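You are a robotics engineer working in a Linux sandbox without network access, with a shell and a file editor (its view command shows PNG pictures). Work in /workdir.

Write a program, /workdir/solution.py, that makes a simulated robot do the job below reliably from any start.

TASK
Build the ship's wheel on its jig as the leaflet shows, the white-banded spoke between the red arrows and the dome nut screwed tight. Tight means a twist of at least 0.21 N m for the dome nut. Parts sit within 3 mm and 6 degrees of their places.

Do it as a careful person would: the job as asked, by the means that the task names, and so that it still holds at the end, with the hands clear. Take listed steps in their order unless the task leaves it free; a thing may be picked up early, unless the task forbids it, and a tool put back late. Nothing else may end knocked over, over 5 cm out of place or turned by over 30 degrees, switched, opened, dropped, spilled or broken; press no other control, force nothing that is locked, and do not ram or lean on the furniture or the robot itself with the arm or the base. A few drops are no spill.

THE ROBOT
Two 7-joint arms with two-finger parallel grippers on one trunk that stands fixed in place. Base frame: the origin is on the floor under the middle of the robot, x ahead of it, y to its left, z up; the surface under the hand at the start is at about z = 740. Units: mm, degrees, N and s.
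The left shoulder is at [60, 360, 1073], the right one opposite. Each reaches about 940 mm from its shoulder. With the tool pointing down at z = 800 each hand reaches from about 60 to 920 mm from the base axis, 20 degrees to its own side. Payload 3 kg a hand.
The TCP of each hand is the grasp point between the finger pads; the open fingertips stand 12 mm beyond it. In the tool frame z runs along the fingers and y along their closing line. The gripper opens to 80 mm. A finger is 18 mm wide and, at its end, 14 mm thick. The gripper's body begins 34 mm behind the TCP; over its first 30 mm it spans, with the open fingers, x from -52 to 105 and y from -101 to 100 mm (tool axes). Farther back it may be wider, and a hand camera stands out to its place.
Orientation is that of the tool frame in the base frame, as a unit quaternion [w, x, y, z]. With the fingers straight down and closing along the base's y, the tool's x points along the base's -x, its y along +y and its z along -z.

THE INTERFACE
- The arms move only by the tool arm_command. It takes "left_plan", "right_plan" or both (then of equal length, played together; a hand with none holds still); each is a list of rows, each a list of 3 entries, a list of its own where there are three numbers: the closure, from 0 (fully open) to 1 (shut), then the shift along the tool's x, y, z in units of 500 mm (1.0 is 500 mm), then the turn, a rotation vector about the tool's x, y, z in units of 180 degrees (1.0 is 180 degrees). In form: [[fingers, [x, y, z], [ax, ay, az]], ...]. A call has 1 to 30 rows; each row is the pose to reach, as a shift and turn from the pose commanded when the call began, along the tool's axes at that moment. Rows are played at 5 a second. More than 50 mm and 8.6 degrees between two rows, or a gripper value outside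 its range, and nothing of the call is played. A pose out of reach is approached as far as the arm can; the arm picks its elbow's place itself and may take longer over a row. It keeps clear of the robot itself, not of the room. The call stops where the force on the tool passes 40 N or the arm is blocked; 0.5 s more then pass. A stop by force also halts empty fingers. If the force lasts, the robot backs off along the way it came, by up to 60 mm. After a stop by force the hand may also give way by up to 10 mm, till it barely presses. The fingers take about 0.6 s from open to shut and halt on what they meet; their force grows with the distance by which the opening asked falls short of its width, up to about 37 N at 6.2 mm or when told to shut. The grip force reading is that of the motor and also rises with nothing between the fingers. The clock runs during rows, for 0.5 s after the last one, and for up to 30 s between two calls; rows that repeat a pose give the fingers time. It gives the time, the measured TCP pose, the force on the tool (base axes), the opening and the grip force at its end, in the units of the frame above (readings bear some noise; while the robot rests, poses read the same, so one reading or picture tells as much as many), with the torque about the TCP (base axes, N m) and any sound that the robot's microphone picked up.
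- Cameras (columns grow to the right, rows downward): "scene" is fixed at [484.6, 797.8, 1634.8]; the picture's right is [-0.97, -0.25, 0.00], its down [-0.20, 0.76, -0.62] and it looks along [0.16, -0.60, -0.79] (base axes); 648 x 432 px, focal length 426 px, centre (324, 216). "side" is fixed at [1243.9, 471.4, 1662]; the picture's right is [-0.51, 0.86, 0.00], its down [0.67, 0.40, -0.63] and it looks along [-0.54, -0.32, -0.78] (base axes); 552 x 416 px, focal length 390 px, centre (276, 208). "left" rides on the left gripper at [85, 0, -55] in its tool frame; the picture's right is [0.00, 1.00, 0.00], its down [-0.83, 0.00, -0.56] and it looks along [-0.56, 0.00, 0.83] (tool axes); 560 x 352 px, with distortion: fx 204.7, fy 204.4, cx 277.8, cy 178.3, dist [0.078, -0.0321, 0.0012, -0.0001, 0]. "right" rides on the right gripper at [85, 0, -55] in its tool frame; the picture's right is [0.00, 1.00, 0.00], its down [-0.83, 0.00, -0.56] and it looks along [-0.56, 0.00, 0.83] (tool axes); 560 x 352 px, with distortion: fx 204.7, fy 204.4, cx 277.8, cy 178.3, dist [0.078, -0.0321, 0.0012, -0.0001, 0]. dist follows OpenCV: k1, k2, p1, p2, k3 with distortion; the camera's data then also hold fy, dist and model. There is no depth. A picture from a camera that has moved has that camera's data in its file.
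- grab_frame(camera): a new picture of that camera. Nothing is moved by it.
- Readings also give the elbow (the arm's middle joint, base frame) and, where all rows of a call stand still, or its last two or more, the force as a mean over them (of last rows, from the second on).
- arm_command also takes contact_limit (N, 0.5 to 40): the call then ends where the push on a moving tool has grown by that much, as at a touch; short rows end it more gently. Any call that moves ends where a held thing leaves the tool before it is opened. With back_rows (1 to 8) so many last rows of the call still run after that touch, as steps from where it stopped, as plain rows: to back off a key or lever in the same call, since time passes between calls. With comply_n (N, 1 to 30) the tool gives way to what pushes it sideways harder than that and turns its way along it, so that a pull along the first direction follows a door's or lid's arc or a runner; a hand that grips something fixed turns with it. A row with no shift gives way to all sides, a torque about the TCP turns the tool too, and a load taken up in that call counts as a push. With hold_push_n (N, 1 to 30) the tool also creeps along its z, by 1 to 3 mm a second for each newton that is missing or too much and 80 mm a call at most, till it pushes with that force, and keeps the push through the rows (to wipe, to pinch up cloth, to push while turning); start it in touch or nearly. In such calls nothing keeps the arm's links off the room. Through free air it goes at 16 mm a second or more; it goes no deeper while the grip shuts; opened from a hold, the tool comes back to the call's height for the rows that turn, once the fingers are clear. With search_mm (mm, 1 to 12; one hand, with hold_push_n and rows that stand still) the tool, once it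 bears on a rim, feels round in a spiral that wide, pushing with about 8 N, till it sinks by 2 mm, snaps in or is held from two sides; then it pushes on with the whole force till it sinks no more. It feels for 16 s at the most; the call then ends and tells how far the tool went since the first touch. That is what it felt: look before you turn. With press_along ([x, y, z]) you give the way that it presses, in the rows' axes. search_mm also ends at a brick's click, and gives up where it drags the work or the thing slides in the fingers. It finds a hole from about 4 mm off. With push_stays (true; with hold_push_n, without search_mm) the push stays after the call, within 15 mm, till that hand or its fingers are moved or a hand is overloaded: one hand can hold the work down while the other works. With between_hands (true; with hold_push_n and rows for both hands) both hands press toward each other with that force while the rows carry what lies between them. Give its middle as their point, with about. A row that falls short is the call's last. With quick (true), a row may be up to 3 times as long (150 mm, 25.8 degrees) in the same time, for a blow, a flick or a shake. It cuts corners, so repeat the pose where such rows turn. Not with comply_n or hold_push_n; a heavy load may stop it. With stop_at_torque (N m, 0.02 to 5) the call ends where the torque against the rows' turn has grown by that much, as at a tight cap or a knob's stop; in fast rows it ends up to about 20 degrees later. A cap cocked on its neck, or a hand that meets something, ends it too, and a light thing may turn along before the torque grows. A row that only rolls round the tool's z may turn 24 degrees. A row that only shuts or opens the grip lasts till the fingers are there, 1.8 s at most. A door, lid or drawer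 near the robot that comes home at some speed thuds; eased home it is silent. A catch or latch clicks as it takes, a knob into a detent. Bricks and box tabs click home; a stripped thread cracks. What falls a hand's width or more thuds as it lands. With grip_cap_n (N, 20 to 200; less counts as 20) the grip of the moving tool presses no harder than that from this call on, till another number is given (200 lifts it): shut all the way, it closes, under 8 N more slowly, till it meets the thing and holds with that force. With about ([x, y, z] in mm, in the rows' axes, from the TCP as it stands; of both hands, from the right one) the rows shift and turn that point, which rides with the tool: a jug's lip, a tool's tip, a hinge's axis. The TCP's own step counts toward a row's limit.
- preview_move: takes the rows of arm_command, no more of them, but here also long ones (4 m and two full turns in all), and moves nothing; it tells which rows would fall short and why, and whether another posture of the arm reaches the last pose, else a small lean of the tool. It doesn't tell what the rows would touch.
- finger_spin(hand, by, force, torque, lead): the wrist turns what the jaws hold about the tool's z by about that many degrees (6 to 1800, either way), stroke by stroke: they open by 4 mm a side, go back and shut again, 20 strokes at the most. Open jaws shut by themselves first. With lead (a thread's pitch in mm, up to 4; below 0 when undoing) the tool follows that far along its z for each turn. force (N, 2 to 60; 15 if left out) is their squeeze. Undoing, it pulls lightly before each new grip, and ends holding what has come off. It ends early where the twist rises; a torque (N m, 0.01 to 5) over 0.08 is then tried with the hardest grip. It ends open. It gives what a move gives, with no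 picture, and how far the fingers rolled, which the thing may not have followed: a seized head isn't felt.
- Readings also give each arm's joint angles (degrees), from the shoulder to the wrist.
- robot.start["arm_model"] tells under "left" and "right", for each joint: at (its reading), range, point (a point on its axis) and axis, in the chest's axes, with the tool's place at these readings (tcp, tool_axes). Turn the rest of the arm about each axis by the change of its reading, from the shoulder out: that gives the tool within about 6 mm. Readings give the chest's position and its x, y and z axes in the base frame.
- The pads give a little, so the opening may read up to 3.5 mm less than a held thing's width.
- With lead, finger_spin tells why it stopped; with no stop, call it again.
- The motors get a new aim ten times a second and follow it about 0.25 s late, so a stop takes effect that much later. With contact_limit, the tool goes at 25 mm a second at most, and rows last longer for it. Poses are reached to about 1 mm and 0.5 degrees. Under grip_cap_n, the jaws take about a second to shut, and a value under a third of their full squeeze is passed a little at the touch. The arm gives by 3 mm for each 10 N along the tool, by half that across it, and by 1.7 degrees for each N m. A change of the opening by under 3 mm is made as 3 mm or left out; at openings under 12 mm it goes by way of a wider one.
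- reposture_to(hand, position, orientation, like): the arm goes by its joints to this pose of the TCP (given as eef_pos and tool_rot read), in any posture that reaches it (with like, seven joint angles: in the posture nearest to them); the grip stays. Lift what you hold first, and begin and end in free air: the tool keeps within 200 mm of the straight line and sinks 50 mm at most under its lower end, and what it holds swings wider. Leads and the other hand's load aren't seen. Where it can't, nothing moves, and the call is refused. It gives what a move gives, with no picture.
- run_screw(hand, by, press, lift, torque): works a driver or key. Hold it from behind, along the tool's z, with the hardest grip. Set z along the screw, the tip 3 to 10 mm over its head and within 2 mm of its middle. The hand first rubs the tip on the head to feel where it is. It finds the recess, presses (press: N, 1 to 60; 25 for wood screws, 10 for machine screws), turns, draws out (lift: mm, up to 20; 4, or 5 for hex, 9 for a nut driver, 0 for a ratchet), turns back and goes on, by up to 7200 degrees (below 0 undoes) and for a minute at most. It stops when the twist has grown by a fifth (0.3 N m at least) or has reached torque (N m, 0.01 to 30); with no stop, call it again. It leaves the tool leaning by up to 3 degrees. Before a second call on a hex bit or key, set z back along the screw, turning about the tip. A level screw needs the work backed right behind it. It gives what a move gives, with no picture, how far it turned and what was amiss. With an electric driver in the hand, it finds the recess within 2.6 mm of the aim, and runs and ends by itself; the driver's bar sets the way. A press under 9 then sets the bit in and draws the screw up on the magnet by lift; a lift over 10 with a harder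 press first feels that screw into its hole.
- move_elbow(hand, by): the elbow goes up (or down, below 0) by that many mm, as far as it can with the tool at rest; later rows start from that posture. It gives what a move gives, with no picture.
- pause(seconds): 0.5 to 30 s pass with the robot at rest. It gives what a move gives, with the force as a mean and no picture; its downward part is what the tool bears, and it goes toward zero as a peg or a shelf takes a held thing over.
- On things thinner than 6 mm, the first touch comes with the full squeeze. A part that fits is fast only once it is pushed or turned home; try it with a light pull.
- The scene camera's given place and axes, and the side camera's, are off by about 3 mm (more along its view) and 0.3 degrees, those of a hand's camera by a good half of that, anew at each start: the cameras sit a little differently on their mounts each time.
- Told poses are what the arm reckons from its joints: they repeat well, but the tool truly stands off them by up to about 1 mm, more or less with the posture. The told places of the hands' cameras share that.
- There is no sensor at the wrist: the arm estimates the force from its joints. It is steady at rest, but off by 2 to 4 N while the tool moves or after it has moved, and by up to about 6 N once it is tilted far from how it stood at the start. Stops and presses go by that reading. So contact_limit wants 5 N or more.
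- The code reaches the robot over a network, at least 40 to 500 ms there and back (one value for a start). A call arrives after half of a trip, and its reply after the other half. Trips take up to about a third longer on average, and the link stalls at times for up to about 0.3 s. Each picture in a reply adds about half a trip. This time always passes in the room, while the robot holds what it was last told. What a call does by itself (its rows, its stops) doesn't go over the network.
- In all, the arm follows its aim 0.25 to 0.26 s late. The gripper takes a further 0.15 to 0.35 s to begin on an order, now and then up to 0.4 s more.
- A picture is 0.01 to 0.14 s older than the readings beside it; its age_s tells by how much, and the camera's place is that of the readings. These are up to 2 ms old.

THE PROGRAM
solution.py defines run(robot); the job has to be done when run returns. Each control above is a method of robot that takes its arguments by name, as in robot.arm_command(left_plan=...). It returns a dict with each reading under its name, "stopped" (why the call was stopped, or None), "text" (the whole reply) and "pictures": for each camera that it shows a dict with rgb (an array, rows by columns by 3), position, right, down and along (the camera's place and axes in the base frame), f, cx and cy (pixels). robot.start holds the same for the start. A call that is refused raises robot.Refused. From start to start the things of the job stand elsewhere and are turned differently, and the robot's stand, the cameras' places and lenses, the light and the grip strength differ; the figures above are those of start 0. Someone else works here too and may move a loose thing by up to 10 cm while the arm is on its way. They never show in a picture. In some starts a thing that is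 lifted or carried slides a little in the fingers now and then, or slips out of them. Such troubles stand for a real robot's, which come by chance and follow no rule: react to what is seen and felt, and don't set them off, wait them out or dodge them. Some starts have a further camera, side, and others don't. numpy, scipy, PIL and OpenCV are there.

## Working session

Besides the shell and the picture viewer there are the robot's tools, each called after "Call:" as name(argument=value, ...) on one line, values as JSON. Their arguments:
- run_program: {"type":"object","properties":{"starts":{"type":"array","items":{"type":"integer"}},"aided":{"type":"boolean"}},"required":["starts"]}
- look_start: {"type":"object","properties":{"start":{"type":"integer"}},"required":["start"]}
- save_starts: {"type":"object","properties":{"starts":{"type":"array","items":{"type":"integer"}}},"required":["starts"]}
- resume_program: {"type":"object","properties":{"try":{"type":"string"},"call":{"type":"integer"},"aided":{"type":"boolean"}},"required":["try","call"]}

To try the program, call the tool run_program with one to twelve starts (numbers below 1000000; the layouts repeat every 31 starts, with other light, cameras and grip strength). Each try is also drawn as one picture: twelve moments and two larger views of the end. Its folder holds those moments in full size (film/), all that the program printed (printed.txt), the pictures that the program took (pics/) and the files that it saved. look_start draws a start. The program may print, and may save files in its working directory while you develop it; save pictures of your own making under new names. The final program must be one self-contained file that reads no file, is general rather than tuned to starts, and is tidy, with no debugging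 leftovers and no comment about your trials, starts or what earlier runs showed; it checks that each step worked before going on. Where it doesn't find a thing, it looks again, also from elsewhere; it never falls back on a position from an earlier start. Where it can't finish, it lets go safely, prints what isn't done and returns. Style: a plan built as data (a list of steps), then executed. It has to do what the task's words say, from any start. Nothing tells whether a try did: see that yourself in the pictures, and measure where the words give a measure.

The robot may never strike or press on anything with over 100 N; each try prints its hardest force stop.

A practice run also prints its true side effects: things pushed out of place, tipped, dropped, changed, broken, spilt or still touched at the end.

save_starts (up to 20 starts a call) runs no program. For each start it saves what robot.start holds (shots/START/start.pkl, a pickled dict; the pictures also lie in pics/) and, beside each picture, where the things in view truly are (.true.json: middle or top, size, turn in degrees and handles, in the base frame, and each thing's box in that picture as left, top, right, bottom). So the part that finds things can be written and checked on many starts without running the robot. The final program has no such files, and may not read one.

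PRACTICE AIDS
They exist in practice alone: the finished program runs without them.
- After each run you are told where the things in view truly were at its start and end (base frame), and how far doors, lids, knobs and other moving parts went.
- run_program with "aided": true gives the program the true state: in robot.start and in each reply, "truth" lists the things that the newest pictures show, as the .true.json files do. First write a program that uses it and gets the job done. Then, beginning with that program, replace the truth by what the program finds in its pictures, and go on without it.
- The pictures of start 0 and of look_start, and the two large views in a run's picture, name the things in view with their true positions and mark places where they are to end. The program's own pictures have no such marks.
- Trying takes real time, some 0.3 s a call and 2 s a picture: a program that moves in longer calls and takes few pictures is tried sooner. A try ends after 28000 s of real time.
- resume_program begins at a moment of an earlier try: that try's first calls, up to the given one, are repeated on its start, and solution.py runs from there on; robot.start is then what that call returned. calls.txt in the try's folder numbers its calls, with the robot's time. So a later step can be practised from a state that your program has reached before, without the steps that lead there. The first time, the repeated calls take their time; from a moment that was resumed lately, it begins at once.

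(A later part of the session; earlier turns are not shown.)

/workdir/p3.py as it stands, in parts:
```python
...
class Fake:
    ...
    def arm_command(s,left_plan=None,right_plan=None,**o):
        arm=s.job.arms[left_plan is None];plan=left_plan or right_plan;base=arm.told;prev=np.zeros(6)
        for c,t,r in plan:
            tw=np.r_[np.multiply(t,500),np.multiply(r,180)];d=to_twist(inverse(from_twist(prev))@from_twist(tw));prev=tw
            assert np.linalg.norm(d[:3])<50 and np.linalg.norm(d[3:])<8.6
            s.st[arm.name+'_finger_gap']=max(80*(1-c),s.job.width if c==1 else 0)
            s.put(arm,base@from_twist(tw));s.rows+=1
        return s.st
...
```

Call:
resume_program(try="019_start22", call=495)

```text
start 22: the program ran to its end; ended at 1336 s after 14 calls; force stops 0; side effects: none; picture: runs/020_start22/film.png
truly, at the start (base frame, mm): wheel hub middle [912.0, -220.0, 758.0], turned -104.0 degrees; wheel spoke middle [781.0, 373.0, 751.0], turned 86.0 degrees; rim segment middle [590.0, -402.0, 750.0], turned -102.0 degrees; wheel spoke middle [638.0, 346.0, 751.0], turned -88.0 degrees; rim segment middle [779.0, -144.0, 750.0], turned -177.0 degrees; king spoke middle [687.0, 369.0, 751.0], turned 87.0 degrees; rim segment middle [514.0, -319.0, 750.0], turned 13.0 degrees; wheel spoke middle [881.0, 341.0, 751.0], turned 90.0 degrees; rim segment middle [584.0, -289.0, 750.0], turned 1.0 degrees; wheel spoke middle [550.0, 368.0, 751.0], turned -86.0 degrees; rim segment middle [586.0, -176.0, 750.0], turned -163.0 degrees; wheel spoke middle [735.0, 398.0, 751.0], turned -90.0 degrees; rim segment middle [685.0, -359.0, 750.0], turned 10.0 degrees; wheel spoke middle [836.0, 359.0, 751.0], turned -91.0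 degrees; rim segment middle [673.0, -165.0, 750.0], turned -49.0 degrees; wheel spoke middle [598.0, 414.0, 751.0], turned 90.0 degrees
truly, at the end (base frame, mm): wheel hub middle [735.0, 70.0, 770.0], turned -90.0 degrees; wheel spoke middle [662.0, 143.0, 763.0], turned 135.0 degrees; rim segment middle [690.0, -38.0, 762.0], turned -113.0 degrees; wheel spoke middle [735.0, -34.0, 763.0], turned -90.0 degrees; rim segment middle [627.0, 25.0, 762.0], turned -158.0 degrees; king spoke middle [839.0, 70.0, 763.0], turned 0.0 degrees; rim segment middle [844.0, 25.0, 762.0], turned -23.0 degrees; wheel spoke middle [808.0, -3.0, 763.0], turned -45.0 degrees; rim segment middle [691.0, 177.0, 762.0], turned 112.0 degrees; wheel spoke middle [809.0, 143.0, 763.0], turned 45.0 degrees; rim segment middle [781.0, 178.0, 762.0], turned 68.0 degrees; wheel spoke middle [632.0, 69.0, 763.0], turned 180.0 degrees; rim segment middle [627.0, 114.0, 762.0], turned 158.0 degrees; wheel spoke middle [661.0, -3.0, 763.0], turned -135.0 degrees; rim segment middle [780.0, -38.0, 762.0], turned -68.0 degrees; wheel spoke middle [736.0, 173.0, 763.0], turned 90.0 degrees
 810.8]', 'left_tool_rot: [0.016, 0.801, 0.598, -0.024]', 'left_force: [0.7, -0.1, -1.7]', 'left_mean force: [1.03, 0.32, -1.59]', 'left_wrist_torque: [0.06, 0.13, -0.14]', 'left_finger_gap: 42.8', 'left_grip_force: 0.0', 'fingers rolled: 1.0', 'strokes: 2', 'stopped: the twist at the wrist rose to the torque asked for']
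['t: 1228.8', 'left_eef_pos: [734.9, 70.2, 810.8]', 'left_tool_rot: [0.017, 0.819, 0.573, -0.022]', 'left_force: [0.2, -0.1, 0.0]', 'left_mean force: [0.27, -0.3, -0.15]', 'left_wrist_torque: [-0.04, 0.16, -0.04]', 'left_finger_gap: 42.8', 'left_grip_force: 0.1', 'fingers rolled: 1.0', 'strokes: 2', 'stopped: the twist at the wrist rose to the torque asked for']
['t: 1238.7', 'left_eef_pos: [734.6, 69.5, 811.1]', 'left_tool_rot: [0.028, 0.985, -0.171, -0.004]', 'left_force: [1.1, 0.7, 0.1]', 'left_mean force: [0.99, 0.45, -0.09]', 'left_wrist_torque: [-0.19, 0.29, -0.09]', 'left_finger_gap: 42.8', 'left_grip_force: 0.1', 'fingers rolled: 90.0', 'strokes: 2']
['t: 1254.9', 'left_eef_pos: [734.6, 69.6, 811.7]', 'left_tool_rot: [0.025, 0.906, -0.424, 0.004]', 'left_force: [1.6, 0.4, -0.3]', 'left_mean force: [1.33, 0.75, -0.55]', 'left_wrist_torque: [-0.04, 0.24, 0.07]', 'left_finger_gap: 49.6', 'left_grip_force: 0.1', 'fingers rolled: 90.0', 'strokes: 2']
['t: 1279.2', 'left_eef_pos: [734.2, 69.7, 811.8]', 'left_tool_rot: [0.023, 0.984, -0.176, -0.001]', 'left_force: [3.0, -0.2, -0.7]', 'left_mean force: [3.04, -0.33, -0.65]', 'left_wrist_torque: [-0.03, 0.54, -0.06]', 'left_finger_gap: 42.8', 'left_grip_force: 0.0', 'fingers rolled: 90.0', 'strokes: 2']
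['t: 1295.5', 'left_eef_pos: [734.2, 70.1, 812.2]', 'left_tool_rot: [0.023, 0.904, -0.428, 0.004]', 'left_force: [2.2, -0.3, -0.9]', 'left_mean force: [2.21, -0.33, -0.87]', 'left_wrist_torque: [-0.06, 0.39, -0.08]', 'left_finger_gap: 48.8', 'left_grip_force: 0.0', 'fingers rolled: 90.0', 'strokes: 2']
['t: 1319.0', 'left_eef_pos: [738.5, 68.9, 813.1]', 'left_tool_rot: [0.02, 0.983, -0.18, -0.001]', 'left_force: [1.6, 2.1, -2.0]', 'left_mean force: [0.82, 1.02, -1.38]', 'left_wrist_torque: [-0.48, 0.3, -0.17]', 'left_finger_gap: 43.6', 'left_grip_force: 0.1', 'fingers rolled: 90.0', 'strokes: 2']
['t: 1335.6', 'left_eef_pos: [746.2, 66.3, 812.8]', 'left_tool_rot: [0.018, 0.9, -0.435, 0.006]', 'left_force: [1.4, 1.4, -1.5]', 'left_mean force: [3.3, -3.06, -1.25]', 'left_wrist_torque: [-0.18, 0.26, -0.08]', 'left_finger_gap: 48.9', 'left_grip_force: 0.2', 'fingers rolled: 90.0', 'strokes: 2']
```

```bash
cd /workdir && cut -c1-480 runs/020_start22/printed.txt | sed -E "s/'left_(tool_rot|grip_force|mean force): [^']*', ?//g"
```

```text
['t: 1019.8', 'left_eef_pos: [735.4, 69.0, 819.6]', 'left_force: [2.3, -0.8, 0.0]', 'left_wrist_torque: [0.16, 0.39, 0.18]', 'left_finger_gap: 27.6', "left joints allow a turn about the tool's z of: [160.0, -210.0]", "stopped in row 6 (left hand): the force on the tool changed by as much as was asked; the commanded pose now lies on the row's line, as far along as the tool got"]
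['t: 1028.4', 'left_eef_pos: [734.5, 70.5, 815.1]', 'left_force: [1.0, 1.0, 1.1]', 'left_wrist_torque: [-0.07, 0.3, -0.09]', 'left_finger_gap: 27.4', "left joints allow a turn about the tool's z of: [160.0, -210.0]", 'the left tool went since the first touch: [-0.9, 1.7, -4.4]', 'stopped in row 3 (left hand): it sank and bears again, or is held from two sides; the com
['t: 1029.7', 'left_eef_pos: [734.5, 70.5, 815.1]', 'left_force: [1.0, 0.9, 1.0]', 'left_wrist_torque: [-0.07, 0.29, -0.09]', 'left_finger_gap: 27.4', "left joints allow a turn about the tool's z of: [160.0, -210.0]"]
['t: 1082.8', 'left_eef_pos: [734.7, 69.3, 813.4]', 'left_force: [0.0, -0.2, -0.8]', 'left_wrist_torque: [0.04, 0.01, -0.07]', 'left_finger_gap: 42.8', 'fingers rolled: 720.0', 'strokes: 6']
['t: 1135.5', 'left_eef_pos: [734.6, 69.7, 812.8]', 'left_force: [0.6, 0.2, -0.8]', 'left_wrist_torque: [-0.06, 0.28, -0.14]', 'left_finger_gap: 42.8', 'fingers rolled: 720.0', 'strokes: 6']
['t: 1188.8', 'left_eef_pos: [734.8, 70.2, 811.1]', 'left_force: [0.8, -1.0, -2.5]', 'left_wrist_torque: [0.05, 0.08, -0.04]', 'left_finger_gap: 42.8', 'fingers rolled: 720.0', 'strokes: 6']
['t: 1202.0', 'left_eef_pos: [735.1, 70.7, 810.9]', 'left_force: [1.7, -0.6, 0.3]', 'left_wrist_torque: [-0.04, 0.31, -0.09]', 'left_finger_gap: 42.8', 'fingers rolled: 2.0', 'strokes: 2', 'stopped: the twist at the wrist rose to the torque asked for']
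['t: 1215.1', 'left_eef_pos: [734.9, 70.3, 810.8]', 'left_force: [0.7, -0.1, -1.7]', 'left_wrist_torque: [0.06, 0.13, -0.14]', 'left_finger_gap: 42.8', 'fingers rolled: 1.0', 'strokes: 2', 'stopped: the twist at the wrist rose to the torque asked for']
['t: 1228.8', 'left_eef_pos: [734.9, 70.2, 810.8]', 'left_force: [0.2, -0.1, 0.0]', 'left_wrist_torque: [-0.04, 0.16, -0.04]', 'left_finger_gap: 42.8', 'fingers rolled: 1.0', 'strokes: 2', 'stopped: the twist at the wrist rose to the torque asked for']
['t: 1238.7', 'left_eef_pos: [734.6, 69.5, 811.1]', 'left_force: [1.1, 0.7, 0.1]', 'left_wrist_torque: [-0.19, 0.29, -0.09]', 'left_finger_gap: 42.8', 'fingers rolled: 90.0', 'strokes: 2']
['t: 1254.9', 'left_eef_pos: [734.6, 69.6, 811.7]', 'left_force: [1.6, 0.4, -0.3]', 'left_wrist_torque: [-0.04, 0.24, 0.07]', 'left_finger_gap: 49.6', 'fingers rolled: 90.0', 'strokes: 2']
['t: 1279.2', 'left_eef_pos: [734.2, 69.7, 811.8]', 'left_force: [3.0, -0.2, -0.7]', 'left_wrist_torque: [-0.03, 0.54, -0.06]', 'left_finger_gap: 42.8', 'fingers rolled: 90.0', 'strokes: 2']
['t: 1295.5', 'left_eef_pos: [734.2, 70.1, 812.2]', 'left_force: [2.2, -0.3, -0.9]', 'left_wrist_torque: [-0.06, 0.39, -0.08]', 'left_finger_gap: 48.8', 'fingers rolled: 90.0', 'strokes: 2']
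['t: 1319.0', 'left_eef_pos: [738.5, 68.9, 813.1]', 'left_force: [1.6, 2.1, -2.0]', 'left_wrist_torque: [-0.48, 0.3, -0.17]', 'left_finger_gap: 43.6', 'fingers rolled: 90.0', 'strokes: 2']
['t: 1335.6', 'left_eef_pos: [746.2, 66.3, 812.8]', 'left_force: [1.4, 1.4, -1.5]', 'left_wrist_torque: [-0.18, 0.26, -0.08]', 'left_finger_gap: 48.9', 'fingers rolled: 90.0', 'strokes: 2']
```

View /workdir/runs/020_start22/film.png

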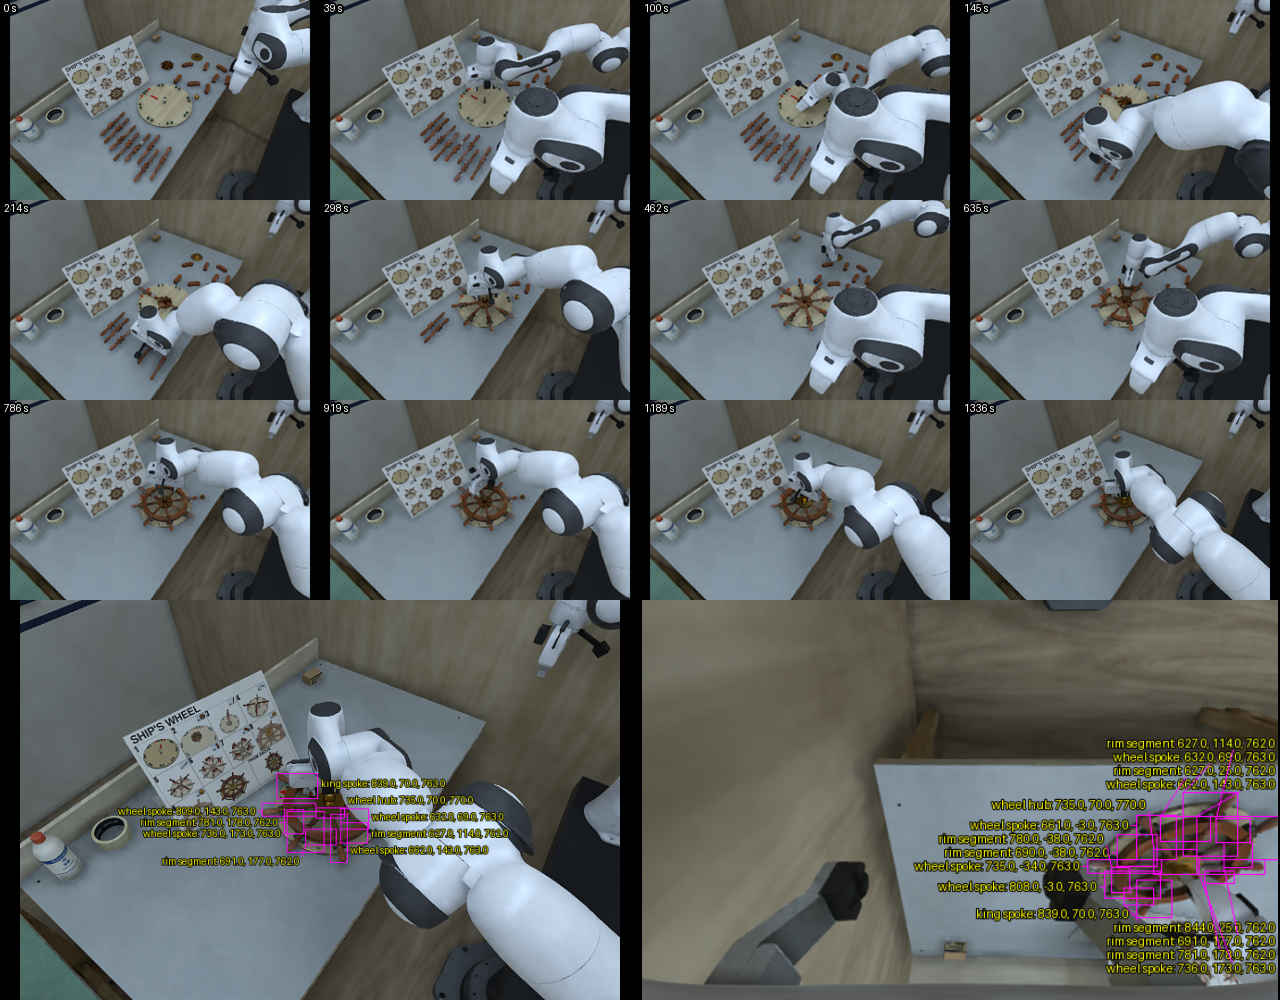

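```bash
cd /workdir && cat > solution.py <<'E'
import numpy as np
def show(tag,r):
    print(tag,r["left_wrist_torque"],r["left_finger_gap"],r["left_grip_force"],np.round(r["left_joint angles"][6],1),r["stopped"],[l for l in r["text"].split("\n") if "sound" in l or "heard" in l or "mean" in l])
def run(robot):
    print(robot.start["text"])
    still=[[1.0,[0,0,0],[0,0,0]]]
    show("grip",robot.arm_command(left_plan=still*6))
    show("still",robot.arm_command(left_plan=still*4))
    for k in range(22):
        show(2*(k+1),robot.arm_command(left_plan=[[1.0,[0,0,0],[0,0,2/180]]]*5))
        if k%4==3: robot.grab_frame(camera="left")
    for k in range(12):
        show(-2*(k+1),robot.arm_command(left_plan=[[1.0,[0,0,0],[0,0,-2/180]]]*5))
        if k%4==3: robot.grab_frame(camera="left")
E
```

```text
(no output)
```

Call:
resume_program(try="020_start22", call=500)

```text
start 22: the program ran to its end; ended at 1253 s after 44 calls; force stops 0; side effects: wheel nut is still touched; picture: runs/021_start22/film.png
truly, at the start (base frame, mm): wheel hub middle [912.0, -220.0, 758.0], turned -104.0 degrees; wheel spoke middle [781.0, 373.0, 751.0], turned 86.0 degrees; rim segment middle [590.0, -402.0, 750.0], turned -102.0 degrees; wheel spoke middle [638.0, 346.0, 751.0], turned -88.0 degrees; rim segment middle [779.0, -144.0, 750.0], turned -177.0 degrees; king spoke middle [687.0, 369.0, 751.0], turned 87.0 degrees; rim segment middle [514.0, -319.0, 750.0], turned 13.0 degrees; wheel spoke middle [881.0, 341.0, 751.0], turned 90.0 degrees; rim segment middle [584.0, -289.0, 750.0], turned 1.0 degrees; wheel spoke middle [550.0, 368.0, 751.0], turned -86.0 degrees; rim segment middle [586.0, -176.0, 750.0], turned -163.0 degrees; wheel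 spoke middle [735.0, 398.0, 751.0], turned -90.0 degrees; rim segment middle [685.0, -359.0, 750.0], turned 10.0 degrees; wheel spoke middle [836.0, 359.0, 751.0], turned -91.0 degrees; rim segment middle [673.0, -165.0, 750.0], turned -49.0 degrees; wheel spoke middle [598.0, 414.0, 751.0], turned 90.0 degrees
truly, at the end (base frame, mm): wheel hub middle [735.0, 70.0, 770.0], turned -90.0 degrees; wheel spoke middle [662.0, 143.0, 763.0], turned 135.0 degrees; rim segment middle [690.0, -38.0, 762.0], turned -113.0 degrees; wheel spoke middle [735.0, -34.0, 763.0], turned -90.0 degrees; rim segment middle [627.0, 25.0, 762.0], turned -158.0 degrees; king spoke middle [839.0, 70.0, 763.0], turned 0.0 degrees; rim segment middle [844.0, 25.0, 762.0], turned -23.0 degrees; wheel spoke middle [808.0, -3.0, 763.0], turned -45.0 degrees; rim segment middle [691.0, 177.0, 762.0], turned 112.0 degrees; wheel spoke middle [809.0, 143.0, 763.0], turned 45.0 degrees; rim segment middle [781.0, 178.0, 762.0], turned 68.0 degrees; wheel spoke middle [632.0, 70.0, 763.0], turned 180.0 degrees; rim segment middle [627.0, 114.0, 762.0], turned 158.0 degrees; wheel spoke middle [661.0, -3.0, 763.0], turned -135.0 degrees; rim segment middle [780.0, -38.0, 762.0], turned -68.0 degrees; wheel spoke middle [736.0, 173.0, 763.0], turned 90.0 degrees
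8 -89.3 None ['left_mean force: [1.44, 0.26, -1.58]', 'right_mean force: [0.41, -1.16, -0.2]']
32 [-0.45, -0.05, 0.73] 27.8 44.9 -90.9 None ['left_mean force: [2.73, 0.66, -0.03]', 'right_mean force: [0.42, -1.16, -0.22]']
34 [-0.33, -0.03, 0.71] 28.2 45.2 -93.0 None ['left_mean force: [0.23, -0.9, -0.06]', 'right_mean force: [0.44, -1.15, -0.19]']
36 [-0.25, 0.28, 0.62] 28.6 45.4 -94.8 None ['left_mean force: [2.86, -0.45, -2.33]', 'right_mean force: [0.45, -1.16, -0.21]']
38 [0.15, 0.46, 0.58] 28.9 44.7 -96.7 None ['left_mean force: [2.78, 0.26, -1.32]', 'right_mean force: [0.49, -1.18, -0.2]']
40 [0.25, 0.31, 0.45] 29.4 45.0 -98.7 None ['left_mean force: [0.0, 0.42, -0.93]', 'right_mean force: [0.48, -1.18, -0.2]']
42 [0.28, 0.36, 0.41] 29.7 45.0 -100.7 None ['left_mean force: [1.64, 0.59, -0.5]', 'right_mean force: [0.51, -1.2, -0.24]']
44 [0.19, 0.37, 0.46] 30.0 44.8 -102.3 None ['left_mean force: [0.88, 0.56, -0.28]', 'right_mean force: [0.48, -1.22, -0.23]']
-2 [0.3, 0.4, 0.32] 29.7 44.9 -101.0 None ['left_mean force: [1.43, 0.14, -0.46]', 'right_mean force: [0.5, -1.22, -0.24]']
-4 [-0.22, 0.08, 0.27] 29.4 45.5 -99.5 None ['left_mean force: [0.41, 0.87, -0.62]', 'right_mean force: [0.51, -1.21, -0.23]']
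-6 [-0.03, 0.16, 0.41] 28.8 44.4 -97.1 None ['left_mean force: [0.8, -1.25, 0.23]', 'right_mean force: [0.51, -1.25, -0.21]']
-8 [-0.21, 0.42, 0.47] 28.3 45.2 -95.3 None ['left_mean force: [1.68, 0.14, 1.72]', 'right_mean force: [0.48, -1.24, -0.21]']
-10 [0.33, 0.67, 0.45] 27.8 45.3 -93.3 None ['left_mean force: [3.14, -0.32, 0.6]', 'right_mean force: [0.48, -1.26, -0.2]']
-12 [0.24, 0.63, 0.25] 27.4 45.2 -91.9 None ['left_mean force: [2.13, 0.71, -1.13]', 'right_mean force: [0.48, -1.22, -0.19]']
-14 [0.04, 0.63, -0.35] 27.4 45.6 -91.2 None ['left_mean force: [1.55, 0.46, -0.96]', 'right_mean force: [0.47, -1.22, -0.21]']
-16 [-0.09, -0.31, -0.8] 27.4 44.9 -89.9 None ['left_mean force: [0.8, 0.18, -0.26]', 'right_mean force: [0.46, -1.23, -0.2]']
-18 [0.06, 0.29, -0.81] 27.6 45.3 -88.1 None ['left_mean force: [-0.16, 0.16, -0.69]', 'right_mean force: [0.45, -1.22, -0.19]']
-20 [0.13, 0.43, -0.81] 27.6 45.2 -86.1 None ['left_mean force: [0.4, 0.03, 0.29]', 'right_mean force: [0.47, -1.22, -0.17]']
-22 [-0.09, 0.21, -0.56] 27.4 44.7 -84.1 None ['left_mean force: [1.73, 2.28, 0.63]', 'right_mean force: [0.47, -1.21, -0.19]']
-24 [0.23, 0.05, -0.67] 27.4 45.1 -82.3 None ['left_mean force: [1.59, -0.69, -1.45]', 'right_mean force: [0.5, -1.24, -0.2]']
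```

```bash
cd /workdir && cut -c1-200 runs/021_start22/printed.txt | grep -v -E "^(right|chest)"
```

```text
t: 1188.8
left_eef_pos: [734.9, 70.1, 811.2]
left_tool_rot: [0.009, 0.715, 0.698, -0.029]
left_force: [0.8, -1.0, -2.5]
left_mean force: [0.68, -0.86, -2.49]
left_wrist_torque: [0.05, 0.08, -0.04]
left_finger_gap: 42.8
left_grip_force: 0.0
left_joint angles: [10.8, 53.6, 15.9, 77.5, -11.9, 51.1, -63.3]
left_elbow: [352.0, 281.0, 1197.1]
fingers rolled: 720.0
strokes: 6
grip [-0.05, -0.35, -0.02] 27.4 45.1 -63.3 None ['left_mean force: [0.59, -0.85, -2.1]', 'right_mean force: [0.32, -1.19, -0.08]']
still [-0.02, -0.39, -0.03] 27.4 45.4 -63.3 None ['left_mean force: [0.18, -0.66, -1.92]', 'right_mean force: [0.31, -1.19, -0.08]']
2 [-0.19, 0.17, -0.11] 27.4 45.5 -65.0 None ['left_mean force: [2.38, 0.81, -0.72]', 'right_mean force: [0.3, -1.18, -0.08]']
4 [-0.07, -0.24, 0.05] 27.4 45.1 -66.9 None ['left_mean force: [0.04, -0.97, -0.13]', 'right_mean force: [0.28, -1.17, -0.11]']
6 [-0.07, 0.46, 0.03] 27.4 45.3 -68.6 None ['left_mean force: [1.49, 0.05, 0.73]', 'right_mean force: [0.29, -1.17, -0.09]']
8 [-0.15, -0.21, 0.11] 27.4 44.9 -70.1 None ['left_mean force: [0.68, -0.07, -0.83]', 'right_mean force: [0.29, -1.16, -0.09]']
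10 [-0.13, -0.27, 0.12] 27.4 45.1 -71.7 None ['left_mean force: [0.01, 0.26, -0.02]', 'right_mean force: [0.28, -1.18, -0.1]']
12 [-0.26, -0.26, 0.17] 27.4 44.6 -73.5 None ['left_mean force: [0.95, 0.99, 0.97]', 'right_mean force: [0.29, -1.18, -0.11]']
14 [-0.03, 0.31, 0.27] 27.4 44.5 -75.2 None ['left_mean force: [1.07, 0.96, 0.58]', 'right_mean force: [0.3, -1.17, -0.11]']
16 [-0.12, -0.08, 0.3] 27.4 45.1 -77.2 None ['left_mean force: [2.54, -1.89, -1.21]', 'right_mean force: [0.3, -1.16, -0.12]']
18 [-0.39, -0.16, 0.34] 27.4 45.0 -79.0 None ['left_mean force: [0.46, 0.26, -2.48]', 'right_mean force: [0.31, -1.13, -0.14]']
20 [-0.29, 0.09, 0.38] 27.4 44.9 -80.8 None ['left_mean force: [1.05, 0.05, 0.71]', 'right_mean force: [0.35, -1.14, -0.14]']
22 [-0.38, 0.1, 0.32] 27.4 44.7 -82.5 None ['left_mean force: [1.54, 0.88, 1.93]', 'right_mean force: [0.39, -1.1, -0.15]']
24 [-0.27, 0.05, 0.46] 27.4 45.3 -84.0 None ['left_mean force: [0.03, -0.34, 0.73]', 'right_mean force: [0.36, -1.13, -0.14]']
26 [-0.62, -0.04, 0.5] 27.4 45.2 -85.7 None ['left_mean force: [-0.12, 0.94, -0.79]', 'right_mean force: [0.39, -1.12, -0.18]']
28 [0.07, 0.5, 0.62] 27.4 45.1 -87.6 None ['left_mean force: [1.73, -0.74, -0.34]', 'right_mean force: [0.39, -1.13, -0.18]']
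30 [-0.09, 0.44, 0.66] 27.4 44.8 -89.3 None ['left_mean force: [1.44, 0.26, -1.58]', 'right_mean force: [0.41, -1.16, -0.2]']
32 [-0.45, -0.05, 0.73] 27.8 44.9 -90.9 None ['left_mean force: [2.73, 0.66, -0.03]', 'right_mean force: [0.42, -1.16, -0.22]']
34 [-0.33, -0.03, 0.71] 28.2 45.2 -93.0 None ['left_mean force: [0.23, -0.9, -0.06]', 'right_mean force: [0.44, -1.15, -0.19]']
36 [-0.25, 0.28, 0.62] 28.6 45.4 -94.8 None ['left_mean force: [2.86, -0.45, -2.33]', 'right_mean force: [0.45, -1.16, -0.21]']
38 [0.15, 0.46, 0.58] 28.9 44.7 -96.7 None ['left_mean force: [2.78, 0.26, -1.32]', 'right_mean force: [0.49, -1.18, -0.2]']
40 [0.25, 0.31, 0.45] 29.4 45.0 -98.7 None ['left_mean force: [0.0, 0.42, -0.93]', 'right_mean force: [0.48, -1.18, -0.2]']
42 [0.28, 0.36, 0.41] 29.7 45.0 -100.7 None ['left_mean force: [1.64, 0.59, -0.5]', 'right_mean force: [0.51, -1.2, -0.24]']
44 [0.19, 0.37, 0.46] 30.0 44.8 -102.3 None ['left_mean force: [0.88, 0.56, -0.28]', 'right_mean force: [0.48, -1.22, -0.23]']
-2 [0.3, 0.4, 0.32] 29.7 44.9 -101.0 None ['left_mean force: [1.43, 0.14, -0.46]', 'right_mean force: [0.5, -1.22, -0.24]']
-4 [-0.22, 0.08, 0.27] 29.4 45.5 -99.5 None ['left_mean force: [0.41, 0.87, -0.62]', 'right_mean force: [0.51, -1.21, -0.23]']
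-6 [-0.03, 0.16, 0.41] 28.8 44.4 -97.1 None ['left_mean force: [0.8, -1.25, 0.23]', 'right_mean force: [0.51, -1.25, -0.21]']
-8 [-0.21, 0.42, 0.47] 28.3 45.2 -95.3 None ['left_mean force: [1.68, 0.14, 1.72]', 'right_mean force: [0.48, -1.24, -0.21]']
-10 [0.33, 0.67, 0.45] 27.8 45.3 -93.3 None ['left_mean force: [3.14, -0.32, 0.6]', 'right_mean force: [0.48, -1.26, -0.2]']
-12 [0.24, 0.63, 0.25] 27.4 45.2 -91.9 None ['left_mean force: [2.13, 0.71, -1.13]', 'right_mean force: [0.48, -1.22, -0.19]']
-14 [0.04, 0.63, -0.35] 27.4 45.6 -91.2 None ['left_mean force: [1.55, 0.46, -0.96]', 'right_mean force: [0.47, -1.22, -0.21]']
-16 [-0.09, -0.31, -0.8] 27.4 44.9 -89.9 None ['left_mean force: [0.8, 0.18, -0.26]', 'right_mean force: [0.46, -1.23, -0.2]']
-18 [0.06, 0.29, -0.81] 27.6 45.3 -88.1 None ['left_mean force: [-0.16, 0.16, -0.69]', 'right_mean force: [0.45, -1.22, -0.19]']
-20 [0.13, 0.43, -0.81] 27.6 45.2 -86.1 None ['left_mean force: [0.4, 0.03, 0.29]', 'right_mean force: [0.47, -1.22, -0.17]']
-22 [-0.09, 0.21, -0.56] 27.4 44.7 -84.1 None ['left_mean force: [1.73, 2.28, 0.63]', 'right_mean force: [0.47, -1.21, -0.19]']
-24 [0.23, 0.05, -0.67] 27.4 45.1 -82.3 None ['left_mean force: [1.59, -0.69, -1.45]', 'right_mean force: [0.5, -1.24, -0.2]']
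```

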